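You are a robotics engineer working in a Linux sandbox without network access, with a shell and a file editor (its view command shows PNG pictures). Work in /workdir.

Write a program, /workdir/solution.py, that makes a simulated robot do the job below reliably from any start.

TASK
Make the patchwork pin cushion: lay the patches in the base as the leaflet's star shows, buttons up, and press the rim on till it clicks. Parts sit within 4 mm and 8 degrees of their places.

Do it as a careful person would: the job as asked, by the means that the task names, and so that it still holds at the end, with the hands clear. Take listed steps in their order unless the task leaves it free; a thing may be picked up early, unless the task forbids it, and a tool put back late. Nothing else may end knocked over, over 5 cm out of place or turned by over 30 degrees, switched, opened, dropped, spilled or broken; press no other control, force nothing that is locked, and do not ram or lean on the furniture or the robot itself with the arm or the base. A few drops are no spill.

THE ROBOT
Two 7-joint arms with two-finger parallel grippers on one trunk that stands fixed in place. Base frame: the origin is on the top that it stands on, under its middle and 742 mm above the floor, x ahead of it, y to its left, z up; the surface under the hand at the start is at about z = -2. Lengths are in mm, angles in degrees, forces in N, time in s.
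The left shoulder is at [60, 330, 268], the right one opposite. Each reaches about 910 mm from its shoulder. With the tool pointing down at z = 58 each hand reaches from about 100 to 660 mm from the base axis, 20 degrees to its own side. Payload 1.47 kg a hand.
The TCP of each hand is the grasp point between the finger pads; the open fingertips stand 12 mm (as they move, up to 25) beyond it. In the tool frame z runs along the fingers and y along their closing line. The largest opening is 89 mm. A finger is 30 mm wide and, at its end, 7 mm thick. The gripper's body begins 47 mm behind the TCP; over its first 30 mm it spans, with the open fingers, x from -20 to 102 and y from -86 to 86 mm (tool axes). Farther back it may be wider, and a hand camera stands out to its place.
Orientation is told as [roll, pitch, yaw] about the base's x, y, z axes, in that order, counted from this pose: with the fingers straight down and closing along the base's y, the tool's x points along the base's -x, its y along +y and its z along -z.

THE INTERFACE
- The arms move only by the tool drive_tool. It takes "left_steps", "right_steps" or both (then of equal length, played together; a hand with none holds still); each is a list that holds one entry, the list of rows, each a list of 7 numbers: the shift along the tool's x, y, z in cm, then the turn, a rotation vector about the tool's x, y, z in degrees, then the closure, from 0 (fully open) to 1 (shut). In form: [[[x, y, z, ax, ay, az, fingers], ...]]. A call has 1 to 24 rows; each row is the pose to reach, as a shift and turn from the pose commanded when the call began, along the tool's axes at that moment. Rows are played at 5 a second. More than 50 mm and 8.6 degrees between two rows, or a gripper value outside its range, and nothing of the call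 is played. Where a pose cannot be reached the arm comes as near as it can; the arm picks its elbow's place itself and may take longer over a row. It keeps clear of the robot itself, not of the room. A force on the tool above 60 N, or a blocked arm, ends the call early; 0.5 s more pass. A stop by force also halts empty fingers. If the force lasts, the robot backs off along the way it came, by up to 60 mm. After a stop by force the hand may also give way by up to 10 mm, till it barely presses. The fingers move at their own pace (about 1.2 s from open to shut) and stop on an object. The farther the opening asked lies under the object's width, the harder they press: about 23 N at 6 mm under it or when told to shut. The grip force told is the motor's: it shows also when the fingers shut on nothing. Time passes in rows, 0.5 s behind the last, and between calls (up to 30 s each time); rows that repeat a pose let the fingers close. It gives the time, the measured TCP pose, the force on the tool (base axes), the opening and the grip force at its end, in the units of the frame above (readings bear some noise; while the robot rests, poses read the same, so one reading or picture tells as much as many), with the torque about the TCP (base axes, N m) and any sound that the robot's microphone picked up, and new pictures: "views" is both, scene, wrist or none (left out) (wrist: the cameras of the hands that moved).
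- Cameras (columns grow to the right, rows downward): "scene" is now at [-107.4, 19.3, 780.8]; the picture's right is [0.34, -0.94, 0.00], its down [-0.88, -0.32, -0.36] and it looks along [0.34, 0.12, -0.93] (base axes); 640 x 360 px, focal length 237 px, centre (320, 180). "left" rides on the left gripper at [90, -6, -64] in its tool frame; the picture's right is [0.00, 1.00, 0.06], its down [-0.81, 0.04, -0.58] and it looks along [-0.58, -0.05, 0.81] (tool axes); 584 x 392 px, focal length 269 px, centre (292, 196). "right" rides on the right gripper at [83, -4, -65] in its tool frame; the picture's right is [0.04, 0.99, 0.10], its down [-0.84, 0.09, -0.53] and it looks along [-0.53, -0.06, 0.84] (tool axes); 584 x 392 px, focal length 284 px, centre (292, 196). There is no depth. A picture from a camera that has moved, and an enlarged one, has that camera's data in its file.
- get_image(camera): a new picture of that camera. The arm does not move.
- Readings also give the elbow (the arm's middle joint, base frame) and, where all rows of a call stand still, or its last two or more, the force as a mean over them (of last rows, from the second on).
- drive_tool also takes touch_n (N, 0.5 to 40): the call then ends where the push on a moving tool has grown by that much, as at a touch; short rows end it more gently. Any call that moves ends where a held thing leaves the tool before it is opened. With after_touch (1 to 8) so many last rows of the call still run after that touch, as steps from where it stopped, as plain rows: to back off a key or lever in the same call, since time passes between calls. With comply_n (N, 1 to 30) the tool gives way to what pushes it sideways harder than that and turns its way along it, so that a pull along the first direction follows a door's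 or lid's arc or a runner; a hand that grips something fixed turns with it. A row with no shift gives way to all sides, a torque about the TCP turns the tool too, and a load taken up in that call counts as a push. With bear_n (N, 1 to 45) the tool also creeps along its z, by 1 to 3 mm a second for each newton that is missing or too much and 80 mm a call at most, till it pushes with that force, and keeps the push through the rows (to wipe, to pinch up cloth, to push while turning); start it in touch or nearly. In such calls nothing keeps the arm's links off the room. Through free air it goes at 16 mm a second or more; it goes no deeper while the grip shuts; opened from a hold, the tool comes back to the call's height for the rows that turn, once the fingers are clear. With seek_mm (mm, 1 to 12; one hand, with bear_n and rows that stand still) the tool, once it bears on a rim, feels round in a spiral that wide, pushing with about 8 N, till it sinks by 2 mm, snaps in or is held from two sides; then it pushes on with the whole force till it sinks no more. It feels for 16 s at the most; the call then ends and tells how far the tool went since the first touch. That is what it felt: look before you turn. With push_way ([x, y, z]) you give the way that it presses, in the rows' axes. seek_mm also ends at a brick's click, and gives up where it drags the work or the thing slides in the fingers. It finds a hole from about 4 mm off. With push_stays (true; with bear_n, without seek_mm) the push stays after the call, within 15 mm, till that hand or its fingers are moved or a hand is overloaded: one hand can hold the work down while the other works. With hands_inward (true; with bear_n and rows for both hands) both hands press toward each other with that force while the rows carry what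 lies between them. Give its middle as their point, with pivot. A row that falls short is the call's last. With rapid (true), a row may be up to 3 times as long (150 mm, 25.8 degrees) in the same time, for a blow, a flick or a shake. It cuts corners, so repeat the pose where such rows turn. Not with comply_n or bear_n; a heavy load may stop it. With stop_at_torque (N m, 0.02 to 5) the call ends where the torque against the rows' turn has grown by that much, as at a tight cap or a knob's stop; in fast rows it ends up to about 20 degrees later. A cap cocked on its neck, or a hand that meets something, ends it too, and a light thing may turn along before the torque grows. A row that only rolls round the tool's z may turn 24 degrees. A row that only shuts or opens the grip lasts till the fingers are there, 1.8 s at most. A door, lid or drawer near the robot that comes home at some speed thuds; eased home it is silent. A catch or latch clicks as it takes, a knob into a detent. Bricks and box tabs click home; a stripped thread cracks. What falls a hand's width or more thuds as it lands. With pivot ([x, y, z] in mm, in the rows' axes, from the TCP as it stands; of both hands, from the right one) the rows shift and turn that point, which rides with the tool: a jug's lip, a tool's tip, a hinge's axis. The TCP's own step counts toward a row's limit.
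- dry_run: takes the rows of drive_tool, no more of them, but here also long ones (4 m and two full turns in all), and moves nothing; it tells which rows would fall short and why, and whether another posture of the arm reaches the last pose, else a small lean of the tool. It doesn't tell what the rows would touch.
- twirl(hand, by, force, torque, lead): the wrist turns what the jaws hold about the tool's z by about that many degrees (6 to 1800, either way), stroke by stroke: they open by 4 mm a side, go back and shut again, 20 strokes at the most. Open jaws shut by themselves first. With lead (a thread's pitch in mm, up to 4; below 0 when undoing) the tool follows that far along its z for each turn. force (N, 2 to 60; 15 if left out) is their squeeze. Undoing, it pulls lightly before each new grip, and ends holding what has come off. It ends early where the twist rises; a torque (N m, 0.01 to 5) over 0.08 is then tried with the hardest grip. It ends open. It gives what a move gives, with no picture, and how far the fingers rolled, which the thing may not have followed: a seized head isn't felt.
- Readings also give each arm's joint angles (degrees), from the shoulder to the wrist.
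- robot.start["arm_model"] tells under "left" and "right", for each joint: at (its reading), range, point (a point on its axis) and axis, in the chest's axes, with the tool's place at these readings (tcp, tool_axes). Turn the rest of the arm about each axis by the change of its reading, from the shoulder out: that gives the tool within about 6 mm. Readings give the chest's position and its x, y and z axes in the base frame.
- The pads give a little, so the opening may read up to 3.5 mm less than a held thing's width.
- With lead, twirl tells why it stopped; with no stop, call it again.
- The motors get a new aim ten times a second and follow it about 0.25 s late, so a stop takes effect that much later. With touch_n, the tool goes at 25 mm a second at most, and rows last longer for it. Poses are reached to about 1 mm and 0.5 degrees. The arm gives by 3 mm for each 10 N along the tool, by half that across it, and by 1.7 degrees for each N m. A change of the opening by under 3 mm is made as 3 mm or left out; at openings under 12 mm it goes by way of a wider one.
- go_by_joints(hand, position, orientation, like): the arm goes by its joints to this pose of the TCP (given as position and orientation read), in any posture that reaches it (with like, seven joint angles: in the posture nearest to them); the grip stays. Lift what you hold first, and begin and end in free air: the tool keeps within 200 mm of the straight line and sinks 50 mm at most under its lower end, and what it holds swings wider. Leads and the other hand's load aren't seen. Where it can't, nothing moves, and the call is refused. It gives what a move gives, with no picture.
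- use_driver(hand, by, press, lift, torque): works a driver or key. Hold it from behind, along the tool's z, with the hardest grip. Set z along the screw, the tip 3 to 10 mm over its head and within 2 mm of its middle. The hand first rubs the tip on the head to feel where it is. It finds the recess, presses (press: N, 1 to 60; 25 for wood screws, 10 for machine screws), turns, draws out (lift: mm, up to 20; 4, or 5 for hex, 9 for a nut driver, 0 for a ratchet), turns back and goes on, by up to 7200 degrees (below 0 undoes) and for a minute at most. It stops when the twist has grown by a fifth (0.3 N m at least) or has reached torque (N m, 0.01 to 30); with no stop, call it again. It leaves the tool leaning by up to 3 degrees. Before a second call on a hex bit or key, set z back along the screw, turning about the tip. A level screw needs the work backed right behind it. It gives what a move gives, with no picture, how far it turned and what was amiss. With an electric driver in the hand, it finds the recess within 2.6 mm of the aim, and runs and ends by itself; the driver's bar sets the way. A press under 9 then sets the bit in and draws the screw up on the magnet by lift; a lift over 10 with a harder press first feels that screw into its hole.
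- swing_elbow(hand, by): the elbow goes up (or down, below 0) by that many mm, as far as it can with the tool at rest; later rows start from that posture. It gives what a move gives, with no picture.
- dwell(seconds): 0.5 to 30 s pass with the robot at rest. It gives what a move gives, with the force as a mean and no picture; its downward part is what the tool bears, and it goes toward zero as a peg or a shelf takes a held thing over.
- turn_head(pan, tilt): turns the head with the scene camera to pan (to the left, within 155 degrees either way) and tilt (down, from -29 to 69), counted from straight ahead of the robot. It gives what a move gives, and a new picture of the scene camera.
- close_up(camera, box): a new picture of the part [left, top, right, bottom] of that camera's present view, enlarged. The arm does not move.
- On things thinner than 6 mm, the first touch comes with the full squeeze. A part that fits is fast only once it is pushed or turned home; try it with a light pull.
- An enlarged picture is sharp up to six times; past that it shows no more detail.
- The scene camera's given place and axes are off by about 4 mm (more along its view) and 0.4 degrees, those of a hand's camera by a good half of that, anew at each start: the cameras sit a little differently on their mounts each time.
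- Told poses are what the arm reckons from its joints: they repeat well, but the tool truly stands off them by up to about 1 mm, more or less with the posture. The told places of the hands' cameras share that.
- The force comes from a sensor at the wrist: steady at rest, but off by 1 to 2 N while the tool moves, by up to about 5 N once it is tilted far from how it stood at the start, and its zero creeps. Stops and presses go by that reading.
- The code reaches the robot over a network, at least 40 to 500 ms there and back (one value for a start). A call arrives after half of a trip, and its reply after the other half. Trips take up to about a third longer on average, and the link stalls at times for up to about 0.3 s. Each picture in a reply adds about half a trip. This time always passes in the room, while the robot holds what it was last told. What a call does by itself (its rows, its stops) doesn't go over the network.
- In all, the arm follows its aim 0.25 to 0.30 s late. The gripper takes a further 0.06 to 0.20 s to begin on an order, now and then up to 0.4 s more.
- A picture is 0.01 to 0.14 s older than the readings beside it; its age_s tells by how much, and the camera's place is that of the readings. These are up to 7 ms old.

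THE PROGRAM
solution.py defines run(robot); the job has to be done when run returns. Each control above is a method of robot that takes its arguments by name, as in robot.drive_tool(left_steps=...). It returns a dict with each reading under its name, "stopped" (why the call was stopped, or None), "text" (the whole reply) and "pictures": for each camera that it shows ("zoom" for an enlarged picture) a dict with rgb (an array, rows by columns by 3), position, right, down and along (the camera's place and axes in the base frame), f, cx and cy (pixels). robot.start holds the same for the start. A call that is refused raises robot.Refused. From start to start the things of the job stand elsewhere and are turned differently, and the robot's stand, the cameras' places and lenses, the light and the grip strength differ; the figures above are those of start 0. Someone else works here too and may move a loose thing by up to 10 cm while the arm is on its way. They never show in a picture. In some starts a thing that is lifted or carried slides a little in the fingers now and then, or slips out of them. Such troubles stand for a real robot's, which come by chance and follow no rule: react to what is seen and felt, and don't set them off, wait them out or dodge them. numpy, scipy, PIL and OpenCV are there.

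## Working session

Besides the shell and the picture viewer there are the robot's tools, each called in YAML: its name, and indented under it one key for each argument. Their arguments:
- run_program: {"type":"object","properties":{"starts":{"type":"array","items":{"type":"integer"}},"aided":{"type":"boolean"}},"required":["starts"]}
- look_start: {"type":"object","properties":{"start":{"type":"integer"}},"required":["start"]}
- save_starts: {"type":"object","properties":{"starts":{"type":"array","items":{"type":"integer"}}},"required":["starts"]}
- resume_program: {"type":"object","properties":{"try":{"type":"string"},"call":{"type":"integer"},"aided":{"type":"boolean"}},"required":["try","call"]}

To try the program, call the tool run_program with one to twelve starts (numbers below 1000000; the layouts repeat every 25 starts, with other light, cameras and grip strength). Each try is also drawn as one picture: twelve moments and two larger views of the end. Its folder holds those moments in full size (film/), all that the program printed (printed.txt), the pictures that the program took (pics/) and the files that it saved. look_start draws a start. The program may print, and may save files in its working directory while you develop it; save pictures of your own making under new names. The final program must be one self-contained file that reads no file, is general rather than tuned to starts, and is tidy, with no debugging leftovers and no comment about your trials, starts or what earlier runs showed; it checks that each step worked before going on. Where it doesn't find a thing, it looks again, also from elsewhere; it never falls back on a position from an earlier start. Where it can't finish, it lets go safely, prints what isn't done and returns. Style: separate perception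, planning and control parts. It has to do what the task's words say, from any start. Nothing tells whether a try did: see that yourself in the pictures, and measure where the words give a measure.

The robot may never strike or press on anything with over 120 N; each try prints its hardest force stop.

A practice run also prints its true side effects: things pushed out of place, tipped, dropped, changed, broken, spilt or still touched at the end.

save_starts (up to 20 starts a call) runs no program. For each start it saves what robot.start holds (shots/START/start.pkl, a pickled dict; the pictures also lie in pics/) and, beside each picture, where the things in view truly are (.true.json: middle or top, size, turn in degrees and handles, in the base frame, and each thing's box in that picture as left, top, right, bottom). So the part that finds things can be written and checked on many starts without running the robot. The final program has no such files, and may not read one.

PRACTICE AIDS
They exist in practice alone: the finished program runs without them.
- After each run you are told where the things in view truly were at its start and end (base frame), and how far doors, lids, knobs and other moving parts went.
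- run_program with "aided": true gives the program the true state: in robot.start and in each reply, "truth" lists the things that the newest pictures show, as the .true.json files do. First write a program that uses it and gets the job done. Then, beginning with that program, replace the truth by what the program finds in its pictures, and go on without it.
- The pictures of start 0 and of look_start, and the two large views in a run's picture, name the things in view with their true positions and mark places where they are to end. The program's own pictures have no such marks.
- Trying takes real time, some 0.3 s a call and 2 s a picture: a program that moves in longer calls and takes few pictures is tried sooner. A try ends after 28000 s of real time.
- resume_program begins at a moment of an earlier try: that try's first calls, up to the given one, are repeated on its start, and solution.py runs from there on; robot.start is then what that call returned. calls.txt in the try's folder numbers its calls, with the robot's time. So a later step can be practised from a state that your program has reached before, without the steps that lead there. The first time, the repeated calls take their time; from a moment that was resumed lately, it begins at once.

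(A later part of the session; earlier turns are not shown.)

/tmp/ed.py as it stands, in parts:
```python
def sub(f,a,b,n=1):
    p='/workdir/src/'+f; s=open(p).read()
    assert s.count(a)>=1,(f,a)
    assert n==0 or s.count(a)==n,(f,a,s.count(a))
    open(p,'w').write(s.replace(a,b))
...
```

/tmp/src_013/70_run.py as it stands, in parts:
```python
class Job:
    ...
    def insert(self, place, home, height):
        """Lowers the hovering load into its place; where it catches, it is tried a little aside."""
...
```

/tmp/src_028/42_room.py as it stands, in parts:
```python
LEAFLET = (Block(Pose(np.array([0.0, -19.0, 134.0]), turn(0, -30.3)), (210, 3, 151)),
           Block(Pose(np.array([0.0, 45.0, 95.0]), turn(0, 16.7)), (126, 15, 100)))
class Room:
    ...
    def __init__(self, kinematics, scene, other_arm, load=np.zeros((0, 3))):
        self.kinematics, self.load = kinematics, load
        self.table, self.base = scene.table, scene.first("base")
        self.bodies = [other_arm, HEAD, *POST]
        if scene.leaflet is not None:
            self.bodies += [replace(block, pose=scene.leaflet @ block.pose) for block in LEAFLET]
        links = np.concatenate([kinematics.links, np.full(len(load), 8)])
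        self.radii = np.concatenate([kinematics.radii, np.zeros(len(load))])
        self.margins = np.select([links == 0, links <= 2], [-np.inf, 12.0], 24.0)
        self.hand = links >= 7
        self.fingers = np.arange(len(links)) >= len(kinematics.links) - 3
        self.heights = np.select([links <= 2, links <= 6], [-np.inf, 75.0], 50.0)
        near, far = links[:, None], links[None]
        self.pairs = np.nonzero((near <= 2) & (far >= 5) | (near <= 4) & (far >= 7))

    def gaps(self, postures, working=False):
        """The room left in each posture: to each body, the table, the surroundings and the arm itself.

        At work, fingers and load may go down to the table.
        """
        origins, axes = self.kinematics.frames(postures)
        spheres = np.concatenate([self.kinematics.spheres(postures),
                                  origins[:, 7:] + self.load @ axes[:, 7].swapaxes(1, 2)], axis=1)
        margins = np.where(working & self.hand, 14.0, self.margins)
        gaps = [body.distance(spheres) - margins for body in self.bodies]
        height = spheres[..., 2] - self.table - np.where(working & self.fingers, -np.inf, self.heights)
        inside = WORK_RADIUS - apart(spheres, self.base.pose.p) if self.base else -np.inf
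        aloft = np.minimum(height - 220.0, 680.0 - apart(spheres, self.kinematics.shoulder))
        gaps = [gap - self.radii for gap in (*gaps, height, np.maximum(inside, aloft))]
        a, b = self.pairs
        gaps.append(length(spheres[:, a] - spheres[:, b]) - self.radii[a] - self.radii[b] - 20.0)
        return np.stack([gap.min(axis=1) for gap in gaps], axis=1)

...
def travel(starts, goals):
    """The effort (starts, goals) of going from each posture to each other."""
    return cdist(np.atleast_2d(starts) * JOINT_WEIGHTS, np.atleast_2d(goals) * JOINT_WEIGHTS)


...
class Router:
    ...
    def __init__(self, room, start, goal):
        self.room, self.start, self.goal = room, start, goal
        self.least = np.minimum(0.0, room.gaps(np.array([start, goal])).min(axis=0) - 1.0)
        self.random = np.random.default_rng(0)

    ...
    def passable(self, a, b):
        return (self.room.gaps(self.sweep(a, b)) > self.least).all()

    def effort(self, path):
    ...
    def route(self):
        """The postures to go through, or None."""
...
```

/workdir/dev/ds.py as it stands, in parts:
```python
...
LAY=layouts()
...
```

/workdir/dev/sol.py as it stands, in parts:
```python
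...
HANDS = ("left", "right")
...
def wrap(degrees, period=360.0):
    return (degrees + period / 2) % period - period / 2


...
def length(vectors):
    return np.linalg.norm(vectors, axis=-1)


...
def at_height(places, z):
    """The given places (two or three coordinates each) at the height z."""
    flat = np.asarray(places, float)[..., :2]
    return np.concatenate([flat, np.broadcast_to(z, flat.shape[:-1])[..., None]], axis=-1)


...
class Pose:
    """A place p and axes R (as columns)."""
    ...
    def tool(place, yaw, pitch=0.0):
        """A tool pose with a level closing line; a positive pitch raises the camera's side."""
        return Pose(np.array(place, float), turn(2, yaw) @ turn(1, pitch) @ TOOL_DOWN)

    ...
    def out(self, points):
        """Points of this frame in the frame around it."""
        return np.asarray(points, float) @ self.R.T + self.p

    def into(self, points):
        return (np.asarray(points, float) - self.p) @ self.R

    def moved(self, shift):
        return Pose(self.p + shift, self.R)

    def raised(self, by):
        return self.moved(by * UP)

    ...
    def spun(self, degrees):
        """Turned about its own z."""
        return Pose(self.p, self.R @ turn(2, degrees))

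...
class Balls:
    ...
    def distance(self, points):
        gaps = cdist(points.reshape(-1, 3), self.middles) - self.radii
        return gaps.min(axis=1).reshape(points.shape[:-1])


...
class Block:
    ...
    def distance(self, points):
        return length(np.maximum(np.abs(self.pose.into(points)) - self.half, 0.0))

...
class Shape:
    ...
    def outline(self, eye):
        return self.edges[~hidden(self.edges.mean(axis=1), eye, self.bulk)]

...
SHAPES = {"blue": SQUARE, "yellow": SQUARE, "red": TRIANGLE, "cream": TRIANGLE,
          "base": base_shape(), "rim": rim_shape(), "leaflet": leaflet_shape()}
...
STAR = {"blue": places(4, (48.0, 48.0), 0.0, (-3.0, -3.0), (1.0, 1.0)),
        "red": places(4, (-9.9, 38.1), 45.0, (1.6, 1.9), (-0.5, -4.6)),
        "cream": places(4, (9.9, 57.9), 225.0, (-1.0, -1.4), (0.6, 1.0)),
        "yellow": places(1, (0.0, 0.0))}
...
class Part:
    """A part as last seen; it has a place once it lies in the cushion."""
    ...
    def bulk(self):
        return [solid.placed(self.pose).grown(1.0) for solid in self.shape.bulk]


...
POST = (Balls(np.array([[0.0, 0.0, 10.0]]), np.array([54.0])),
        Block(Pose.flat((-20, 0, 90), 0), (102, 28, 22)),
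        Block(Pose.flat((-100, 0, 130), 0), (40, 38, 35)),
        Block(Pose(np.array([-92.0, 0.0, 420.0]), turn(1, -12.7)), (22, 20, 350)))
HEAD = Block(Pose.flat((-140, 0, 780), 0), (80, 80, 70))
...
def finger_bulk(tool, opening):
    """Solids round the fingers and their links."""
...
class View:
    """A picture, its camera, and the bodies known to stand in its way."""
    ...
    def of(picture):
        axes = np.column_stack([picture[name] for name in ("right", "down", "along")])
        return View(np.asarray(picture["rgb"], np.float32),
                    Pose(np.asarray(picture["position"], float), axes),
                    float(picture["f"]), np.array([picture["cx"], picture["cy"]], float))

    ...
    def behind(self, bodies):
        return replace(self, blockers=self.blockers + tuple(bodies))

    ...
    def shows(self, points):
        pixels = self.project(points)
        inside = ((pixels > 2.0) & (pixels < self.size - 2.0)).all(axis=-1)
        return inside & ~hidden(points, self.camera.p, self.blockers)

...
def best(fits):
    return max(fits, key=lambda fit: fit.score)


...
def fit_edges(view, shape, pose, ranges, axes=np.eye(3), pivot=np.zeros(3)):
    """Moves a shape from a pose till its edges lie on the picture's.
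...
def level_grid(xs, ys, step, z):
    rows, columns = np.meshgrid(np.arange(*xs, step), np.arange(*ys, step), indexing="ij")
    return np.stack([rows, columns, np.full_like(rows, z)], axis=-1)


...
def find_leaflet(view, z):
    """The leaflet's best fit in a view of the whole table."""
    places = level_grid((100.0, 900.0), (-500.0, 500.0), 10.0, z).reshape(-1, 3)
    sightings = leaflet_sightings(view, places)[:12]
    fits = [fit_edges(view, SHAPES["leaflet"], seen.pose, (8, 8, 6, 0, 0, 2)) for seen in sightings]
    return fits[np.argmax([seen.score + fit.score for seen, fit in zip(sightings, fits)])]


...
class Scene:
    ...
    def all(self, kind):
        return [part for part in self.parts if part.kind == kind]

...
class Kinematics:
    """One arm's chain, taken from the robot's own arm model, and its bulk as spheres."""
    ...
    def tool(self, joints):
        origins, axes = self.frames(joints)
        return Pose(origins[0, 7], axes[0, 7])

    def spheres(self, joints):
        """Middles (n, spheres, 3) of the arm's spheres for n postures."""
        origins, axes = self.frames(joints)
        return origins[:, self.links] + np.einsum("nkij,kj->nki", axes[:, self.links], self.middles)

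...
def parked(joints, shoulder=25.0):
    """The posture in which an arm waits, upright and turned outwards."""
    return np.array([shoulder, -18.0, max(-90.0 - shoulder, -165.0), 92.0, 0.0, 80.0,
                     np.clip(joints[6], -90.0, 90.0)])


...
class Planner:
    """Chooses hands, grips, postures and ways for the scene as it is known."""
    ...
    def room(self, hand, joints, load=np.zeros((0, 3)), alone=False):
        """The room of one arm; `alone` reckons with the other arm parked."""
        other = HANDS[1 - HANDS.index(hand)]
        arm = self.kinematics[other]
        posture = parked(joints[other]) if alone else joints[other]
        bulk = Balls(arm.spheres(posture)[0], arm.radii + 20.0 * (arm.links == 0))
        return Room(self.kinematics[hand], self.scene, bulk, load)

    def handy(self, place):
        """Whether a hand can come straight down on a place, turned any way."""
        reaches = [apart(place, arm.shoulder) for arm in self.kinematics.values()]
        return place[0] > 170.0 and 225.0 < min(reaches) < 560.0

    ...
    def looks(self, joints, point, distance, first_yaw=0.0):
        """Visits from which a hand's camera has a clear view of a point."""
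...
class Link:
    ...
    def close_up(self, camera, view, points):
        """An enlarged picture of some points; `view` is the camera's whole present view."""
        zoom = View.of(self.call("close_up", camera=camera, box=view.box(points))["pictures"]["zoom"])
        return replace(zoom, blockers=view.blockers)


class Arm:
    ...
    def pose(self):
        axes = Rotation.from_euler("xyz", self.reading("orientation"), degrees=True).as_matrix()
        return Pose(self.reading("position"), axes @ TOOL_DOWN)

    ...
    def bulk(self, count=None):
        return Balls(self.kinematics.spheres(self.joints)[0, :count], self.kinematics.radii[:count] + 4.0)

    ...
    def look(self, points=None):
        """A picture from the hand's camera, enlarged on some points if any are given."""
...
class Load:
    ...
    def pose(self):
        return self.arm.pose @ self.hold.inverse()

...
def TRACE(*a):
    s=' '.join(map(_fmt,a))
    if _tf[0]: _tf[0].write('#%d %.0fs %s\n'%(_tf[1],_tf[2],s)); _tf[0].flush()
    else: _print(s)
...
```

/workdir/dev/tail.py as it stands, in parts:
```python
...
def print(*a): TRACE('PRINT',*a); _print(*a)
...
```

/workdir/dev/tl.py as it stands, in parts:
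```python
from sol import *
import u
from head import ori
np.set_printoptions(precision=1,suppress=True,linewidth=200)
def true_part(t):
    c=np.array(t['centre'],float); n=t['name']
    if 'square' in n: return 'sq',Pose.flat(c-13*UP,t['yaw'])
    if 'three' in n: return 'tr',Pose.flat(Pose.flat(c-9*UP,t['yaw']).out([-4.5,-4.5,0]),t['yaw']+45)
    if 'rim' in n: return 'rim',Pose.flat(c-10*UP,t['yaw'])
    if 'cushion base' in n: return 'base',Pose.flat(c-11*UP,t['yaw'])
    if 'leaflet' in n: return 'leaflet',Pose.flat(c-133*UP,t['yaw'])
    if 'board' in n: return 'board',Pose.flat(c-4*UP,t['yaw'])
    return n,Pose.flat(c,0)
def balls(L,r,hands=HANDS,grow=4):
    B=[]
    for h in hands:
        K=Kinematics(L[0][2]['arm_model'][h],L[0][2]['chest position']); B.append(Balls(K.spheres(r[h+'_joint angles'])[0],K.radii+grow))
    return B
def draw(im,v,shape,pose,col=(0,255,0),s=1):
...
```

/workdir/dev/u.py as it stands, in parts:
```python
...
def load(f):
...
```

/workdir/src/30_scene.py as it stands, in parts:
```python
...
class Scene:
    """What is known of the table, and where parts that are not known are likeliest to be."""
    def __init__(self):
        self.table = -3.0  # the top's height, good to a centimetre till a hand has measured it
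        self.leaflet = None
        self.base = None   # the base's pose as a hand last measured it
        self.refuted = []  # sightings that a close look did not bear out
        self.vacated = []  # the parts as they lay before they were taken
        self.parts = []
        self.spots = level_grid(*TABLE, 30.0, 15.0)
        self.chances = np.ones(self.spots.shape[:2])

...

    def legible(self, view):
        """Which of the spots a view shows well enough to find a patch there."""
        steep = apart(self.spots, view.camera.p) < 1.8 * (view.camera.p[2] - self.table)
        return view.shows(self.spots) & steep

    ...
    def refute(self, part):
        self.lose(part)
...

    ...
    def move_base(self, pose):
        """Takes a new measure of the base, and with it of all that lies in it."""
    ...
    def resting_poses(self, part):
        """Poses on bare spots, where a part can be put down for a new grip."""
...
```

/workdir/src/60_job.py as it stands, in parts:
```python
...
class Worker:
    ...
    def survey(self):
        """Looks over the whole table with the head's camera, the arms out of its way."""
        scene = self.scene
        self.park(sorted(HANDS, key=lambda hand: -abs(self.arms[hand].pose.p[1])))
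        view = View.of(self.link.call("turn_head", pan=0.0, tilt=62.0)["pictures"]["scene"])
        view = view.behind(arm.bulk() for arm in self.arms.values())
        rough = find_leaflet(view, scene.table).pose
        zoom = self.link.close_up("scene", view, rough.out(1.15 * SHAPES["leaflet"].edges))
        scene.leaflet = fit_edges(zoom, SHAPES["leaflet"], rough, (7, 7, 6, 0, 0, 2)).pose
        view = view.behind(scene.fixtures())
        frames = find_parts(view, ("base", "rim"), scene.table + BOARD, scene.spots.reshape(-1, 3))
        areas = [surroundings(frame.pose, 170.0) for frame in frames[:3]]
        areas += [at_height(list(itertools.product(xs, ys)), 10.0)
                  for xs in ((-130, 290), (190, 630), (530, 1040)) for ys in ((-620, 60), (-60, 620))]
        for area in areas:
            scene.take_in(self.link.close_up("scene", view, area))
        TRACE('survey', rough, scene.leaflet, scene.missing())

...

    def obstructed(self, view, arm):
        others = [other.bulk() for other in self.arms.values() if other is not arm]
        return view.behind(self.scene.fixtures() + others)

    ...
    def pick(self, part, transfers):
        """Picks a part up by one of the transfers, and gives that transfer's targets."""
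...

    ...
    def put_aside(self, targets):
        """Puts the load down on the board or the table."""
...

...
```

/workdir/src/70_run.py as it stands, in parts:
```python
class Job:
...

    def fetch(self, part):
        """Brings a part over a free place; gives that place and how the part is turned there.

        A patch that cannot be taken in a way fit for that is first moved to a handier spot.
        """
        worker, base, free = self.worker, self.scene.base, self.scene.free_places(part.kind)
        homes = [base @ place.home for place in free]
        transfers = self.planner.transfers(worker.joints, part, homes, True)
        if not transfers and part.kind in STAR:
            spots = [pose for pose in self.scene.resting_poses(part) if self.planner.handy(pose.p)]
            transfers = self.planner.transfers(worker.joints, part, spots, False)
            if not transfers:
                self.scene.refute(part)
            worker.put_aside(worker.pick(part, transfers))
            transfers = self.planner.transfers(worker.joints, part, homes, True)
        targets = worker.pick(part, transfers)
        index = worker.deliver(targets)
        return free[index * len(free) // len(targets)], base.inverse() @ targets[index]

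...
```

```bash
cd /workdir && cat > /tmp/a.py <<'EOF'
import sys; sys.path.insert(0,'/workdir/dev')
from ds import *
import json
rng=np.random.default_rng(0); S=SHAPES['leaflet']; ims=[]
for n in range(65):
    try: st=pickle.load(open(f'/workdir/shots/{n}/start.pkl','rb'))
    except Exception: continue
    for h in HANDS:
        j=json.load(open(glob.glob(f'/workdir/shots/{n}/pics/*{h}.true.json')[0])); j=j if isinstance(j,list) else j['things']
        t=[t for t in j if 'leaflet' in t['name']]
        if not t: continue
        lf=true_part(t[0])[1].raised(.5); tool=Pose(np.array(st[h+'_position']),ori(st[h+'_orientation']))
        v=View.of(st['pictures'][h]).behind(finger_bulk(tool,88.7))
        if v.shows(lf.out(S.outline(lf.into(v.camera.p)))).all(1).mean()<0.55: continue
        top=lambda p:(lf.into(p.out([0,57,264]))-[0,57,264])[:2]
        o=[]
        for k in range(3):
            f=fit_edges(v,S,lf.moved(at_height(rng.uniform(-20,20,2),0)).spun(rng.uniform(-1,1)),(28,28,0,0,0,3))
            o.append('%s %.1f s%.2f'%(top(f.pose),wrap(f.pose.yaw-lf.yaw),f.score))
        print(n,h,'z%d v%.2f'%(v.camera.p[2],f.seen),*o)
EOF
python3 /tmp/a.py
```

```text
0 left z419 v0.85 [10.5  0.4] 0.2 s0.70 [10.4  0.4] 0.2 s0.70 [10.4  0.4] 0.2 s0.70
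0 right z319 v0.72 [-8.7 36. ] -2.1 s0.56 [-13.3   1.1] 0.2 s0.66 [-13.4   1. ] 0.2 s0.66
1 left z328 v0.70 [11.7 -0.2] -0.4 s0.64 [11.6 -0.2] -0.4 s0.64 [11.8 -0.2] -0.4 s0.64
1 right z373 v0.58 [2.3 0.5] -0.4 s0.66 [2.5 0.7] -0.5 s0.66 [2.4 0.6] -0.4 s0.66
4 left z350 v0.93 [7.7 0.2] 0.1 s0.73 [9.  0.2] 0.1 s0.74 [7.8 0.2] 0.1 s0.73
4 right z372 v0.94 [-0.2  1.8] 0.1 s0.70 [-0.2  1.7] 0.1 s0.70 [-0.2  1.8] 0.0 s0.70
5 left z338 v0.86 [-1.  -2.2] -0.4 s0.77 [-1.  -2.2] -0.4 s0.77 [-1.  -2.2] -0.4 s0.77
5 right z379 v0.94 [-2.5 -3.2] -0.3 s0.74 [-2.5 -3.2] -0.3 s0.74 [-2.5 -3.2] -0.3 s0.74
8 right z412 v0.69 [-23.4  12.5] 1.6 s0.51 [-23.3  12.5] 1.7 s0.51 [-23.3  12.6] 1.7 s0.50
10 left z338 v0.75 [0.4 0.2] 0.2 s0.71 [0.4 0.2] 0.2 s0.71 [0.4 0.2] 0.2 s0.71
10 right z314 v0.79 [-0.2 -1.9] 0.5 s0.74 [-0.2 -1.9] 0.5 s0.74 [-0.2 -1.9] 0.5 s0.74
17 right z306 v0.79 [-8.4  1. ] 0.1 s0.68 [-11.6   1. ] 0.1 s0.63 [-8.4  1. ] 0.1 s0.68
19 right z367 v0.68 [-1.2 -2.6] 0.2 s0.69 [-1.1 -2.4] 0.2 s0.69 [-1.2 -2.5] 0.2 s0.69
21 left z339 v0.86 [ 8.3 -1. ] -0.2 s0.65 [  3.7 -30.1] 3.4 s0.60 [ 8.4 -1. ] -0.2 s0.65
21 right z323 v0.68 [2.1 2.1] -0.4 s0.60 [2. 2.] -0.3 s0.60 [2.  2.1] -0.4 s0.60
22 left z389 v0.57 [6.3 0.4] 0.0 s0.58 [6.4 0.4] 0.0 s0.58 [6.4 0.4] 0.0 s0.58
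22 right z329 v0.89 [-1.1 -0.1] 0.0 s0.69 [-1.1 -0.1] 0.1 s0.69 [-1.1 -0.1] 0.0 s0.69
24 right z343 v0.93 [0.7 2.6] -0.6 s0.76 [0.7 2.6] -0.6 s0.76 [0.7 2.6] -0.6 s0.76
25 right z322 v0.83 [-13.3  -1.6] 0.0 s0.74 [-13.3  -1.6] 0.0 s0.74 [-13.3  -1.5] -0.0 s0.74
28 left z335 v0.65 [ 1.9 50. ] -1.7 s0.47 [ 5.  -0.4] 0.5 s0.60 [-0.9 29.9] 1.5 s0.48
28 right z408 v0.70 [ 1.3 -3.3] 0.1 s0.55 [ 1.3 -3.3] 0.1 s0.55 [-30.6 -37.3] 3.2 s0.49
29 left z361 v0.59 [-0.6 -2.4] -0.1 s0.80 [-0.7 -2.4] -0.1 s0.80 [-0.6 -2.4] -0.1 s0.80
29 right z324 v0.78 [ 0.8 -0.7] -0.1 s0.72 [ 0.7 -0.7] -0.1 s0.72 [ 0.7 -0.7] -0.1 s0.72
30 left z361 v0.75 [-0.9 -1.3] -0.5 s0.70 [-0.9 -1.3] -0.5 s0.70 [-0.9 -1.3] -0.5 s0.70
30 right z385 v0.69 [-12.6   0.2] -0.4 s0.51 [-12.7   0.2] -0.4 s0.51 [ 4.4 -0. ] -0.4 s0.61
31 left z402 v0.59 [ 0.2 -4.9] -0.6 s0.78 [-0.8 -9.4] -0.5 s0.70 [1.3 0.4] -0.3 s0.77
33 left z398 v0.68 [2.9 7.5] -0.2 s0.69 [3.  7.5] -0.1 s0.69 [2.9 7.5] -0.2 s0.69
35 left z329 v0.80 [-13.9   1. ] 0.3 s0.56 [-24.1   1. ] 0.2 s0.65 [6.8 1.2] 0.3 s0.57
35 right z361 v0.95 [ 0.3 -4.2] 0.3 s0.59 [ 0.4 -4.3] 0.3 s0.60 [ 0.3 -4.3] 0.4 s0.59
42 right z308 v0.79 [-7.4 -4.7] -0.2 s0.75 [ 2.8 -4.8] -0.2 s0.75 [ 2.8 -4.8] -0.2 s0.75
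44 right z341 v0.63 [-3.4  1.4] -0.2 s0.56 [-3.6  1.1] -0.0 s0.56 [-3.6  1.1] -0.0 s0.56
45 left z310 v0.71 [8.6 0.8] -0.3 s0.77 [8.6 0.8] -0.3 s0.77 [8.6 0.8] -0.3 s0.77
45 right z365 v0.83 [-2.9 -0.8] 0.1 s0.68 [-2.9 -0.8] 0.2 s0.68 [-2.9 -0.8] 0.1 s0.68
46 right z402 v0.73 [-0.4 -1.7] -0.1 s0.63 [-0.4 -1.7] -0.1 s0.63 [-0.4 -1.7] -0.1 s0.63
47 left z354 v0.85 [6.1 0.6] 0.3 s0.57 [6.6 0.6] 0.3 s0.57 [6.  0.6] 0.3 s0.57
47 right z340 v0.78 [-0.7  1.2] -0.0 s0.61 [-0.7  1.2] -0.0 s0.61 [-0.7  1.2] -0.1 s0.61
49 left z413 v0.64 [2.4 0.7] -0.3 s0.52 [2.4 0.7] -0.3 s0.52 [-1.1  5.9] 1.5 s0.56
49 right z394 v0.73 [-0.5 -0.5] -0.1 s0.66 [-0.5 -0.5] -0.2 s0.67 [-0.5 -0.5] -0.1 s0.66
50 right z315 v0.86 [-2.5 -2.3] -0.2 s0.77 [-2.5 -2.3] -0.2 s0.77 [-2.6 -2.3] -0.2 s0.77
54 left z314 v0.71 [ 6.9 -1.8] -0.1 s0.80 [ 6.9 -1.8] -0.1 s0.80 [ 6.9 -1.8] -0.1 s0.80
54 right z317 v0.72 [-2.5 -1.6] 0.2 s0.72 [-2.5 -1.6] 0.1 s0.72 [-2.6 -1.7] 0.2 s0.72
55 left z422 v0.54 [11.4  4.1] -0.2 s0.69 [ 4.2 -4.1] -0.7 s0.68 [11.4  4.2] -0.2 s0.69
55 right z343 v0.78 [-1.  -1.1] -0.7 s0.70 [-25.4  -0.8] -0.7 s0.58 [-1.  -1.1] -0.7 s0.70
58 left z350 v0.62 [ 16.5 -24.6] -3.2 s0.52 [0.2 1.1] -0.3 s0.57 [18.5 34. ] -2.5 s0.50
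58 right z399 v0.73 [ 1.  -3.7] -0.6 s0.68 [-12.7  -3.6] -0.6 s0.69 [ -8.4 -29.7] -3.5 s0.64
60 left z310 v0.65 [7.1 1.3] 0.6 s0.57 [7.1 1.3] 0.6 s0.57 [-11.7   1.1] 0.6 s0.67
60 right z411 v0.62 [0.8 0.3] 0.2 s0.69 [0.8 0.3] 0.2 s0.69 [0.8 0.3] 0.2 s0.69
```

```bash
cd /workdir && cat > /tmp/e.py <<'EOF'
import sys; sys.path.insert(0,'dev')
from ed import *
sub('42_room.py','''        self.bodies = [other_arm, HEAD, *POST]
        if scene.leaflet is not None:
            self.bodies += [replace(block, pose=scene.leaflet @ block.pose) for block in LEAFLET]
''','''        self.bodies, self.leaflet, self.doubt = [other_arm, HEAD, *POST], [], scene.leaflet_doubt
        if scene.leaflet is not None:
            stand = Pose(at_height(scene.leaflet.p, scene.table), scene.leaflet.R)
            self.leaflet = [replace(block, pose=stand @ block.pose) for block in LEAFLET]
''')
sub('42_room.py','''        self.hand = links >= 7
''','''        self.swift, self.hand = links >= 4, links >= 7
''')
sub('42_room.py','''        At work, fingers and load may go down to the table.
''','''        At work the arm is slow: it may come nearer, and fingers and load may go down to the table.
''')
sub('42_room.py','''        height = spheres[..., 2]''','''        berths = margins + self.doubt + np.where(self.swift & (not working), 10.0, -10.0)
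        gaps += [block.distance(spheres) - berths for block in self.leaflet]
        height = spheres[..., 2]''')
sub('42_room.py','''        self.least = np.minimum(0.0, room.gaps(np.array([start, goal])).min(axis=0) - 1.0)
''','''        self.end_gaps = room.gaps(np.array([start, goal]))
''')
sub('42_room.py','''        return (self.room.gaps(self.sweep(a, b)) > self.least).all()
''','''        """Whether a move is free; near its start and goal the way may be as tight as they are."""
        sweep = self.sweep(a, b)
        least = self.end_gaps - 2.0 + 0.7 * travel(sweep, [self.start, self.goal])[..., None]
        return (self.room.gaps(sweep) > np.minimum(least.min(axis=1), 0.0)).all()
''')
sub('30_scene.py','''        self.leaflet = None
''','''        self.leaflet = None
        self.leaflet_doubt = 10.0  # how far it may be off, as long as only the head has seen it
''')
sub('60_job.py','''        rough = find_leaflet(view, scene.table).pose
        zoom = self.link.close_up("scene", view, rough.out(1.15 * SHAPES["leaflet"].edges))
        scene.leaflet = fit_edges(zoom, SHAPES["leaflet"], rough, (7, 7, 6, 0, 0, 2)).pose
''','''        if scene.leaflet_doubt:
            rough = find_leaflet(view, scene.table).pose
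            zoom = self.link.close_up("scene", view, rough.out(1.15 * SHAPES["leaflet"].edges))
            scene.leaflet = fit_edges(zoom, SHAPES["leaflet"], rough, (7, 7, 6, 0, 0, 2)).pose
''')
sub('60_job.py',"TRACE('survey', rough, scene.leaflet","TRACE('survey', scene.leaflet")
sub('60_job.py','''    def obstructed(self, view, arm):''','''    def look_at_leaflet(self):
        """Measures the leaflet with a hand's camera, so that the arms can work close beside it."""
        scene = self.scene
        visit = self.visit(self.planner.looks(self.joints, scene.leaflet.out((0.0, -30.0, 200.0)), 330.0))
        view = self.arms[visit.hand].look().behind(arm.bulk(5) for arm in self.arms.values())
        starts = scene.leaflet.out(level_grid((-8.0, 9.0), (-24.0, 25.0), 8.0, 0.0).reshape(-1, 3))
        fit = best([fit_edges(view, SHAPES["leaflet"], Pose(start, scene.leaflet.R), (5, 5, 0, 0, 0, 1.2))
                    for start in at_height(starts, scene.table)])
        TRACE('leaflet', scene.leaflet, fit)
        if fit.score > 0.5:
            scene.leaflet, scene.leaflet_doubt = fit.pose, 0.0

    def obstructed(self, view, arm):''')
sub('70_run.py','''        if not transfers and part.kind in STAR:
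            spots = [pose for pose in self.scene.resting_poses(part) if self.planner.handy(pose.p)]
            transfers = self.planner.transfers(worker.joints, part, spots, False)
            if not transfers:
                self.scene.refute(part)
            worker.put_aside(worker.pick(part, transfers))
''','''        if not transfers and part.kind in STAR:
            self.move_aside(part)
''')
sub('70_run.py','''    def fetch(self, part):''','''    def move_aside(self, part):
        """Takes a part in any way and puts it on a bare spot that is easy to reach."""
        worker, scene = self.worker, self.scene
        spots = [pose for pose in scene.resting_poses(part) if part.kind == "rim" or self.planner.handy(pose.p)]
        if scene.leaflet_doubt and scene.behind_leaflet(part.pose.p):
            worker.look_at_leaflet()
        transfers = self.planner.transfers(worker.joints, part, spots, False)
        if not transfers:
            scene.refute(part)
        worker.put_aside(worker.pick(part, transfers))

    def fetch(self, part):''')
sub('30_scene.py','''    def legible(self''','''    def behind_leaflet(self, place):
        x, y, _ = self.leaflet.into(place)
        return abs(x) < 300.0 and y > 0.0

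    def legible(self''')
EOF
python3 /tmp/e.py; dev/build.sh; grep -A6 "^def level_grid" src/*.py
cat > /tmp/a.py <<'EOF'
import sys,time; sys.path.insert(0,'/workdir/dev')
from ds import *
L=u.log('/workdir/runs/039_start124',False)
t=[t for t in L[373][2]['truth'] if 'three' in t['name'] and t['centre'][0]>700][0]
TT=[true_part(t) for t in LAY[24]]; T=dict(TT)
K={h:Kinematics(L[0][2]['arm_model'][h],L[0][2]['chest position']) for h in HANDS}
rng=np.random.default_rng(0)
for k in range(8):
    P=true_part(t)[1].moved(at_height(rng.normal(0,2,2),0)).spun(rng.normal(0,3))
    sc=Scene(); sc.leaflet=T['leaflet'].moved(at_height(rng.normal(0,3,2),0)); sc.leaflet_doubt=0; sc.parts=[Part('base',T['base'])]; sc.move_base(T['base'])
    sc.vacated=[Part('blue',p) for k,p in TT if k=='sq']
    pl=Planner(K,sc); J={h:parked(np.zeros(7)) for h in HANDS}; part=Part('cream',P)
    tr=pl.transfers(J,part,[p for p in sc.resting_poses(part) if pl.handy(p.p)],False)
    print([(x.pick.hand,round(180-x.grip.tool.tilt),round(x.pick.pose.yaw),round(x.cost)) for x in tr])
    if tr:
        t0=time.time(); r=pl.route(tr[0].pick.hand,J,tr[0].pick.posture); print(tr[0].pick.posture, r and len(r),time.time()-t0)
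EOF
python3 /tmp/a.py
```

```text
src/24_find.py:def level_grid(xs, ys, step, z):
src/24_find.py-    rows, columns = np.meshgrid(np.arange(*xs, step), np.arange(*ys, step), indexing="ij")
src/24_find.py-    return np.stack([rows, columns, np.full_like(rows, z)], axis=-1)
src/24_find.py-
src/24_find.py-
src/24_find.py-def edge_maps(image, run):
src/24_find.py-    """For each of EDGE_BINS directions, how well a straight edge `run` pixels long shows (0 to 1).
[('right', 52, -105, 422)]
[ -8.2  63.1  45.1  75.6  17.2  26.7 -81.4] 3 0.4139573574066162
[('right', 52, -104, 432)]
[ -5.9  62.6  42.2  73.4  21.3  29.  -84. ] 3 0.42519569396972656
[]
[('right', 42, -108, 399)]
[  7.9  59.1  27.2  66.8  19.2  32.3 -68.9] 2 0.26624512672424316
[('right', 42, -109, 415)]
[  5.4  60.5  32.2  67.3  11.3  30.4 -63.5] 2 0.1911611557006836
[('right', 42, -110, 389), ('right', 52, -110, 404)]
[  7.8  58.4  27.5  68.5  18.6  30.1 -67. ] 2 0.2065420150756836
[('right', 42, -107, 407)]
[  8.   59.3  27.1  66.3  19.3  32.9 -69.4] 2 0.23760294914245605
[('right', 52, -107, 416)]
[ -8.1  61.3  44.6  78.8  19.6  23.1 -81.4] 3 0.13872337341308594
```

```bash
cd /workdir && cat /tmp/s.py; grep -B3 -A1 "fell short" runs/039_start103/trace.txt | head -24 | cut -c1-260
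```

```text
import sys,glob; sys.path.insert(0,'dev')
from tl import *
import re
np.set_printoptions(precision=0)
for d in sorted(glob.glob('runs/%s*'%sys.argv[1])):
    L=u.log(d,False); last={}
    for i,(n,kw,r) in enumerate(L):
        h=kw.get('hand') or ('left' if 'left_steps' in kw else 'right')
        A=np.array
        if n=='drive_tool' and 'out of reach' in r.get('text','') or 'blocked' in (r.get('stopped') or ''):
            print(d[5:],i,n,h,A(last[h+'_position']),A(last[h+'_orientation']),A(last[h+'_joint angles']),'->',A(r[h+'_position']),A(r[h+'_joint angles']),A(kw.get('like',[])),A(r[h+'_wrist_force']))
            print('     ',[l[:260] for l in r['text'].split('\n') if 'reach' in l or 'blocked' in l])
        last.update(r)
#89 150s levels fit<69.0 -203.9 -5.3 y79.3 t0.0> s0.62 v1.00 fit<68.8 -203.6 2.7 y83.0 t0.0> s0.39 v1.00
#89 150s plainly fit<69.0 -203.9 -5.3 y79.3 t0.0> s0.62 v1.00 fit<69.0 -203.9 -5.6 y79.2 t0.3> s0.62 v1.00
#89 150s inspect blue <65.7 -200.5 3.0 y80.5 t0.0> fit<69.0 -203.9 -5.3 y79.3 t0.0> s0.62 v1.00
#91 156s PRINT Setback: the right arm fell short
#95 162s levels fit<69.0 -203.9 -5.3 y79.2 t0.0> s0.66 v1.00 fit<68.9 -203.8 2.7 y82.6 t0.0> s0.40 v1.00
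#95 162s plainly fit<69.0 -203.9 -5.3 y79.2 t0.0> s0.66 v1.00 fit<69.0 -203.9 -5.6 y79.2 t0.4> s0.67 v1.00
#95 162s inspect blue <69.0 -203.9 -5.3 y79.3 t0.0> fit<69.0 -203.9 -5.3 y79.2 t0.0> s0.66 v1.00
#97 167s PRINT Setback: the right arm fell short
#101 172s levels fit<69.0 -203.9 -5.3 y79.2 t0.0> s0.67 v1.00 fit<68.9 -203.8 2.7 y82.4 t0.0> s0.41 v1.00
#101 172s plainly fit<69.0 -203.9 -5.3 y79.2 t0.0> s0.67 v1.00 fit<69.0 -204.0 -5.5 y79.2 t0.3> s0.67 v1.00
#101 172s inspect blue <69.0 -203.9 -5.3 y79.2 t0.0> fit<69.0 -203.9 -5.3 y79.2 t0.0> s0.67 v1.00
#103 178s PRINT Setback: the right arm fell short
#108 185s levels fit<69.3 -203.8 -5.3 y79.1 t0.0> s0.64 v1.00 fit<69.1 -203.6 2.7 y75.7 t0.0> s0.39 v1.00
#108 185s plainly fit<69.3 -203.8 -5.3 y79.1 t0.0> s0.64 v1.00 fit<69.3 -203.8 -5.6 y79.1 t0.2> s0.64 v1.00
#108 185s inspect blue <69.0 -203.9 -5.3 y79.2 t0.0> fit<69.3 -203.8 -5.3 y79.1 t0.0> s0.64 v1.00
#110 191s PRINT Setback: the right arm fell short
#114 196s levels fit<69.3 -203.6 -5.3 y79.2 t0.0> s0.65 v1.00 fit<69.2 -203.5 2.7 y82.6 t0.0> s0.39 v1.00
#114 196s plainly fit<69.3 -203.6 -5.3 y79.2 t0.0> s0.65 v1.00 fit<69.3 -203.7 -5.6 y79.2 t0.2> s0.65 v1.00
#114 196s inspect blue <69.3 -203.8 -5.3 y79.1 t0.0> fit<69.3 -203.6 -5.3 y79.2 t0.0> s0.65 v1.00
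#116 202s PRINT Setback: the right arm fell short
#119 206s levels fit<69.4 -203.6 -5.3 y79.2 t0.0> s0.66 v1.00 fit<69.1 -203.5 2.7 y82.6 t0.0> s0.40 v1.00
#119 206s plainly fit<69.4 -203.6 -5.3 y79.2 t0.0> s0.66 v1.00 fit<69.3 -203.7 -5.7 y79.2 t0.2> s0.66 v1.00
#119 206s inspect blue <69.3 -203.6 -5.3 y79.2 t0.0> fit<69.4 -203.6 -5.3 y79.2 t0.0> s0.66 v1.00
#121 212s PRINT Setback: the right arm fell short
```

```bash
cd /workdir && sed -i "s/            print('     '.*/            if len(sys.argv)>2: print('     ',[l[:300] for l in r['text'].split('\\\\n') if 'reach' in l or 'blocked' in l])/" /tmp/s.py; python3 /tmp/s.py 039; python3 /tmp/s.py 039_start103 1 | sed -n '2p;4p;8p'; python3 /tmp/s.py 028
```

```text
039_start103 91 drive_tool right [  83. -203.   57.] [-0. 30.  4.] [  89.   16.  -56.  158. -144.  -48.   -6.] -> [  73. -204.   40.] [  86.   19.  -52.  160. -138.  -45.  -12.] [] [ 0. -1. -0.]
039_start103 92 drive_tool right [  73. -204.   40.] [-0. 30.  4.] [  86.   19.  -52.  160. -138.  -45.  -12.] -> [  73. -203.   43.] [  86.   18.  -52.  160. -139.  -46.  -11.] [] [-0. -0. -0.]
039_start103 97 drive_tool right [  83. -203.   57.] [ 0. 30.  4.] [  70.   12.  -35.  157. -150.  -45.    1.] -> [  73. -203.   41.] [  68.   15.  -33.  159. -145.  -42.   -4.] [] [-0. -0.  0.]
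039_start103 98 drive_tool right [  73. -203.   41.] [ 0. 30.  4.] [  68.   15.  -33.  159. -145.  -42.   -4.] -> [  73. -203.   41.] [  68.   15.  -33.  159. -145.  -42.   -4.] [] [-0. -1.  0.]
039_start103 103 drive_tool right [  82. -204.   58.] [ 0. 30.  4.] [  48.   10.  -12.  156. -154.  -43.    8.] -> [  73. -204.   40.] [  47.   13.  -11.  158. -151.  -39.    4.] [] [-0. -0. -0.]
039_start103 104 drive_tool right [  73. -204.   40.] [ 0. 30.  4.] [  47.   13.  -11.  158. -151.  -39.    4.] -> [  73. -204.   42.] [  47.   13.  -11.  158. -151.  -40.    5.] [] [-0. -0. -1.]
039_start103 110 drive_tool right [  83. -204.   57.] [ 0. 30.  4.] [ 104.   26.  -73.  160. -135.  -54.  -18.] -> [  73. -204.   40.] [ 100.   28.  -67.  162. -130.  -52.  -23.] [] [-0. -1. -0.]
039_start103 111 drive_tool right [  73. -204.   40.] [ 0. 30.  4.] [ 100.   28.  -67.  162. -130.  -52.  -23.] -> [  73. -204.   41.] [ 100.   27.  -68.  162. -130.  -52.  -23.] [] [ 0. -1. -0.]
039_start103 116 drive_tool right [  83. -203.   57.] [ 0. 30.  4.] [ 104.   26.  -73.  160. -135.  -54.  -19.] -> [  73. -203.   39.] [  99.   28.  -67.  162. -130.  -52.  -23.] [] [-0. -0.  0.]
039_start103 121 drive_tool right [  83. -203.   57.] [ 0. 30.  4.] [ 104.   26.  -73.  160. -135.  -54.  -19.] -> [  72. -204.   39.] [ 100.   28.  -67.  162. -130.  -52.  -23.] [] [ 0. -1. -0.]
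039_start103 126 drive_tool right [  83. -203.   57.] [ 0. 30.  4.] [ 102.   25.  -72.  160. -136.  -54.  -18.] -> [  72. -204.   39.] [  98.   27.  -66.  162. -130.  -51.  -22.] [] [ 0. -1.  1.]
039_start103 131 drive_tool right [  83. -203.   57.] [ 0. 30.  4.] [ 103.   25.  -72.  160. -136.  -54.  -18.] -> [  72. -203.   39.] [  99.   27.  -66.  162. -130.  -51.  -22.] [] [ 0. -0.  0.]
039_start103 136 drive_tool right [  83. -203.   57.] [ 0. 30.  4.] [ 104.   26.  -73.  160. -135.  -54.  -19.] -> [  73. -203.   39.] [ 100.   28.  -67.  162. -130.  -52.  -23.] [] [ 1. -0.  2.]
039_start103 141 drive_tool right [  83. -203.   58.] [ 0. 30.  4.] [ 104.   26.  -73.  160. -135.  -54.  -18.] -> [  73. -203.   40.] [ 100.   28.  -67.  162. -130.  -52.  -23.] [] [-0. -0. -0.]
039_start108 107 drive_tool right [  29. -211.   52.] [  0. -12. -24.] [125.  -4.  -1. 162. 168. -34. 158.] -> [  30. -212.   47.] [125.  -4.  -1. 162. 168. -32. 159.] [] [-0. -0.  0.]
039_start110 93 drive_tool right [  -6. -225.   56.] [ -0. -12.  -4.] [140.  -5.   2. 162. 168. -34. 156.] -> [  -6. -225.   56.] [140.  -5.   1. 162. 168. -34. 156.] [] [-0.  0. -0.]
039_start110 98 drive_tool right [  -6. -225.   55.] [  0. -12.  -4.] [152.  -6. -10. 162. 167. -34. 158.] -> [  -6. -225.   55.] [152.  -6. -10. 162. 167. -34. 158.] [] [-0.  0. -0.]
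039_start111 96 drive_tool right [ 891. -353.   56.] [  0.  30. 176.] [-1. 75. -2. 38. -0. 37.  3.] -> [ 896. -354.   44.] [-1. 84. -2. 23. -0. 42.  4.] [] [ 1. -1.  2.]
039_start111 298 drive_tool right [ 871. -188.   55.] [  0.  30. 169.] [ 17.  75. -12.  38.  -2.  40.  29.] -> [ 876. -189.   42.] [ 15.  84. -12.  23.  -2.  46.  28.] [] [ 0. -0.  2.]
039_start124 279 drive_tool right [ 191. -331.   50.] [ 0. 52. 32.] [-68. -65. 100. 152.  39.  88. 123.] -> [ 178. -338.   38.] [-68. -63. 102. 155.  40.  85. 124.] [] [ 1. -0.  1.]
039_start124 299 drive_tool right [ 172. -344.   33.] [ 0. 52. 16.] [ 87.  28. -72. 157.  17.  70. 153.] -> [ 172. -344.   34.] [ 87.  27. -72. 157.  17.  70. 153.] [] [ 1. -0.  1.]
      ["right hand out of reach, approached as far as the arm can: row 14 (row 14: the arm would meet the robot's body; short by 5.0 mm and 0.0 degrees)"]
      ["right hand out of reach, approached as far as the arm can: row 1 (row 1: the arm would meet the robot's body; short by 11.0 mm and 0.0 degrees)"]
      ["right hand out of reach, approached as far as the arm can: row 1 (row 1: the arm would meet the robot's body; short by 13.0 mm and 0.0 degrees)"]
028_start24 293 drive_tool right [ 194. -338.   50.] [ 0. 52. 16.] [100.  77. -81. 148.  45. 100. 119.] -> [ 176. -343.   35.] [102.  77. -78. 152.  48.  98. 119.] [] [ 0. -1.  1.]
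028_start24 294 drive_tool right [ 176. -343.   35.] [ 0. 52. 16.] [102.  77. -78. 152.  48.  98. 119.] -> [ 176. -343.   35.] [102.  77. -78. 152.  48.  98. 119.] [] [ 0. -1.  1.]
028_start24 295 drive_tool right [ 176. -343.   35.] [ 0. 52. 16.] [102.  77. -78. 152.  48.  98. 119.] -> [ 176. -343.   35.] [102.  77. -78. 152.  48.  98. 119.] [] [ 0. -1.  1.]
028_start24 296 drive_tool right [ 176. -343.   35.] [ 0. 52. 16.] [102.  77. -78. 152.  48.  98. 119.] -> [ 176. -343.   35.] [102.  77. -78. 152.  48.  98. 119.] [] [ 0. -1.  1.]
028_start24 297 drive_tool right [ 176. -343.   35.] [ 0. 52. 16.] [102.  77. -78. 152.  48.  98. 119.] -> [ 176. -343.   35.] [102.  77. -78. 152.  48.  98. 119.] [] [ 0. -1.  1.]
028_start24 298 drive_tool right [ 176. -343.   35.] [ 0. 52. 16.] [102.  77. -78. 152.  48.  98. 119.] -> [ 176. -343.   35.] [102.  77. -78. 152.  48.  98. 119.] [] [ 0. -1.  1.]
028_start24 299 drive_tool right [ 176. -343.   35.] [ 0. 52. 16.] [102.  77. -78. 152.  48.  98. 119.] -> [ 176. -343.   35.] [102.  77. -78. 152.  48.  98. 119.] [] [ 0. -1.  1.]
028_start24 300 drive_tool right [ 176. -343.   35.] [ 0. 52. 16.] [102.  77. -78. 152.  48.  98. 119.] -> [ 176. -343.   35.] [102.  77. -78. 152.  48.  98. 119.] [] [ 0. -1.  1.]
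028_start24 301 drive_tool right [ 176. -343.   35.] [ 0. 52. 16.] [102.  77. -78. 152.  48.  98. 119.] -> [ 176. -343.   35.] [102.  77. -78. 152.  48.  98. 119.] [] [ 0. -1.  1.]
028_start24 302 drive_tool right [ 176. -343.   35.] [ 0. 52. 16.] [102.  77. -78. 152.  48.  98. 119.] -> [ 176. -343.   35.] [102.  77. -78. 152.  48.  98. 119.] [] [ 0. -1.  1.]
028_start24 303 drive_tool right [ 176. -343.   35.] [ 0. 52. 16.] [102.  77. -78. 152.  48.  98. 119.] -> [ 176. -343.   35.] [102.  77. -78. 152.  48.  98. 119.] [] [ 1. -1.  1.]
028_start24 304 drive_tool right [ 176. -343.   35.] [ 0. 52. 16.] [102.  77. -78. 152.  48.  98. 119.] -> [ 176. -343.   35.] [102.  77. -78. 152.  48.  98. 119.] [] [ 1. -1.  1.]
028_start24 305 drive_tool right [ 176. -343.   35.] [ 0. 52. 16.] [102.  77. -78. 152.  48.  98. 119.] -> [ 176. -343.   35.] [102.  77. -78. 152.  48.  98. 119.] [] [ 0. -1.  1.]
```

```bash
cd /workdir && cat > /tmp/a.py <<'EOF'
import sys,time; sys.path.insert(0,'/workdir/dev')
from ds import *
np.set_printoptions(precision=0)
bad=[];ok=[]
for d in sorted(glob.glob('/workdir/runs/0[23]*')):
    try: L=u.log(d,False)
    except Exception: continue
    if 'arm_model' not in L[0][2]: continue
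    K={h:Kinematics(L[0][2]['arm_model'][h],L[0][2]['chest position']) for h in HANDS}
    for i,(n,kw,r) in enumerate(L):
        if n not in('drive_tool','go_by_joints') or 'text' not in r: continue
        h=kw.get('hand') or ('left' if 'left_steps' in kw else 'right'); q=np.array(r[h+'_joint angles'])
        k=K[h]; S=k.spheres(q)[0]; near,far=k.links[:,None],k.links[None]
        a,b=np.nonzero((near <= 2) & (far >= 5) | (near <= 4) & (far >= 7))
        g=length(S[a]-S[b])-k.radii[a]-k.radii[b]; j=np.argsort(g)[:3]
        gp=[(P.distance(S)-k.radii) for P in POST]; 
        row=(d[14:],i,h,q,[(int(a[x]),int(b[x]),round(g[x])) for x in j],[(int(x.argmin()),round(x.min())) for x in gp[:2]])
        if "robot's body" in r['text']:
            if not bad or np.abs(bad[-1][3]-q).max()>4: bad.append(row)
        elif g.min()<26 or min(x.min() for x in gp)<24:
            if not ok or np.abs(ok[-1][3]-q).max()>12: ok.append(row)
for r in bad: print('BAD',*r)
for r in ok[:24]: print('ok',*r)
EOF
python3 /tmp/a.py
```

```text
BAD 022_start4 261 right [ 59. -31. -70. 164. 150. -36. -80.] [(2, 30, 28), (1, 35, 33), (2, 35, 40)] [(0, 218), (0, 242)]
BAD 022_start4 268 right [ 68. -52. -71. 169. 128. -49. -51.] [(2, 30, 29), (1, 35, 33), (2, 35, 40)] [(0, 218), (0, 242)]
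BAD 022_start7 1682 right [ 97. -23.  44. 129.  -1.  83. 134.] [(8, 21, 148), (6, 33, 164), (9, 21, 167)] [(0, 217), (37, 141)]
BAD 022_start8 73 left [  78.  -30.  -75.  166.  140.  -43. -134.] [(0, 37, 21), (1, 37, 31), (2, 31, 36)] [(0, 217), (0, 242)]
BAD 022_start8 155 right [ 119.   28.  -73.  162. -132.  -54.  -23.] [(2, 34, 16), (3, 34, 22), (1, 36, 23)] [(35, 116), (30, 102)]
BAD 022_start8 161 right [  99.   16.  -50.  159. -144.  -45.   -7.] [(2, 34, 15), (3, 34, 22), (1, 36, 22)] [(35, 116), (30, 103)]
BAD 028_start24 293 right [102.  77. -78. 152.  48.  98. 119.] [(0, 37, 24), (2, 33, 38), (1, 37, 41)] [(13, 212), (19, 158)]
BAD 039_start103 91 right [  86.   19.  -52.  160. -138.  -45.  -12.] [(2, 34, 22), (1, 36, 26), (0, 36, 30)] [(35, 125), (30, 111)]
BAD 039_start103 97 right [  68.   15.  -33.  159. -145.  -42.   -4.] [(2, 34, 22), (1, 36, 25), (2, 31, 30)] [(35, 126), (30, 111)]
BAD 039_start103 103 right [  47.   13.  -11.  158. -151.  -39.    4.] [(2, 34, 22), (1, 36, 26), (2, 31, 30)] [(35, 126), (30, 111)]
BAD 039_start103 110 right [ 100.   28.  -67.  162. -130.  -52.  -23.] [(2, 34, 22), (1, 36, 25), (0, 36, 30)] [(35, 126), (30, 112)]
BAD 039_start108 107 right [125.  -4.  -1. 162. 168. -32. 159.] [(2, 31, 26), (1, 36, 28), (0, 37, 29)] [(33, 102), (33, 96)]
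BAD 039_start110 93 right [140.  -5.   1. 162. 168. -34. 156.] [(2, 31, 28), (1, 36, 32), (0, 37, 34)] [(35, 132), (30, 133)]
BAD 039_start110 98 right [152.  -6. -10. 162. 167. -34. 158.] [(2, 31, 26), (1, 36, 31), (0, 37, 33)] [(35, 132), (30, 134)]
BAD 039_start124 279 right [-68. -63. 102. 155.  40.  85. 124.] [(0, 37, 25), (2, 33, 34), (1, 37, 41)] [(0, 218), (19, 184)]
BAD 039_start124 299 right [ 87.  27. -72. 157.  17.  70. 153.] [(0, 37, 20), (2, 33, 34), (1, 37, 37)] [(0, 218), (0, 242)]
ok 022_start10 88 right [  98.  -31.  -12.  176.   12.   60. -154.] [(2, 34, 16), (3, 34, 18), (0, 37, 39)] [(30, 110), (29, 95)]
ok 022_start10 92 right [  95.  -35.  -13.  169.    8.   72. -154.] [(3, 34, 25), (5, 34, 35), (4, 34, 37)] [(35, 125), (30, 92)]
ok 022_start10 266 right [ -26.   32.   74.  156.  -23.   74. -151.] [(0, 37, 17), (1, 37, 34), (2, 34, 34)] [(30, 125), (30, 98)]
ok 022_start12 1054 right [  43.  -44.  -61.  152.  -26.  103. -157.] [(4, 33, 20), (4, 34, 38), (2, 37, 50)] [(0, 218), (6, 236)]
ok 022_start12 1061 left [  75.  -30.  -25.  156.    5.   93. -157.] [(4, 34, 23), (5, 34, 41), (3, 37, 45)] [(37, 193), (35, 138)]
ok 022_start13 777 left [-49. -28.  34. 155.  -0.  92. 158.] [(5, 33, 22), (6, 33, 25), (4, 33, 35)] [(0, 217), (0, 242)]
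ok 022_start13 941 right [  68.  -33.   -2.  159.   43.   76. -127.] [(4, 22, 110), (10, 21, 111), (9, 21, 113)] [(37, 114), (37, 63)]
ok 022_start13 1071 right [  77.    7.    2.  120.   38.   82. -136.] [(20, 32, 174), (20, 34, 181), (20, 29, 181)] [(37, 114), (37, 64)]
ok 022_start4 91 left [  55.  -55.  -75.  164.  -45.   84. -143.] [(3, 33, 25), (2, 33, 27), (3, 34, 31)] [(0, 217), (0, 242)]
ok 022_start4 262 right [ 48. -40. -53. 162. 155. -49. -80.] [(3, 30, 26), (2, 35, 32), (4, 30, 33)] [(0, 218), (6, 241)]
ok 022_start4 270 right [ 59. -49. -75. 152. 148. -57.  11.] [(3, 33, 18), (4, 33, 31), (2, 33, 32)] [(0, 218), (0, 242)]
ok 022_start7 1431 left [ 115.  -25.  -28.  130.    8.   83. -136.] [(20, 32, 172), (20, 34, 178), (20, 29, 180)] [(37, 196), (37, 145)]
ok 022_start7 1653 left [-34. -37.  27. 154.  -2. 101. 156.] [(5, 33, 18), (4, 33, 22), (3, 37, 25)] [(0, 218), (6, 231)]
ok 022_start8 74 left [  64.  -40.  -57.  163.  147.  -59. -136.] [(4, 29, 26), (2, 37, 30), (4, 28, 31)] [(0, 217), (0, 242)]
ok 022_start8 78 left [  78.  -38.  -78.  167.  133.  -46. -114.] [(0, 37, 18), (1, 37, 31), (2, 29, 40)] [(0, 217), (0, 242)]
ok 022_start8 152 right [ 137.   26.  -94.  154. -144.  -66.  -12.] [(4, 34, 19), (3, 34, 21), (4, 32, 43)] [(37, 148), (35, 110)]
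ok 022_start8 154 right [ 121.   28.  -74.  161. -134.  -54.  -22.] [(2, 34, 16), (3, 34, 20), (1, 36, 24)] [(35, 118), (30, 103)]
ok 022_start8 156 right [ 148.   23. -101.  160. -144.  -62.   -9.] [(3, 34, 13), (4, 34, 18), (2, 36, 22)] [(35, 145), (30, 120)]
ok 022_start8 157 right [ 122.   11.  -74.  154. -153.  -57.    4.] [(3, 34, 21), (4, 34, 28), (2, 36, 38)] [(35, 140), (30, 108)]
ok 022_start8 158 right [ 105.    4.  -56.  152. -159.  -54.   10.] [(3, 34, 16), (4, 34, 26), (2, 34, 40)] [(35, 145), (35, 111)]
ok 022_start8 160 right [  99.   15.  -51.  159. -146.  -46.   -5.] [(2, 34, 16), (3, 34, 19), (1, 36, 24)] [(35, 118), (30, 103)]
ok 022_start8 162 right [ 107.   -3.  -51.  157. -162.  -52.   20.] [(3, 34, 13), (2, 36, 22), (3, 31, 25)] [(35, 145), (30, 119)]
ok 022_start8 167 right [  74.   -1.    8.  163. -167.  -29. -161.] [(0, 37, 25), (2, 30, 25), (1, 35, 27)] [(34, 84), (34, 68)]
ok 022_start8 239 left [ 116.  -22.  -79.  164.  146.  -38. -143.] [(0, 37, 20), (1, 37, 33), (2, 31, 38)] [(0, 217), (23, 204)]
```

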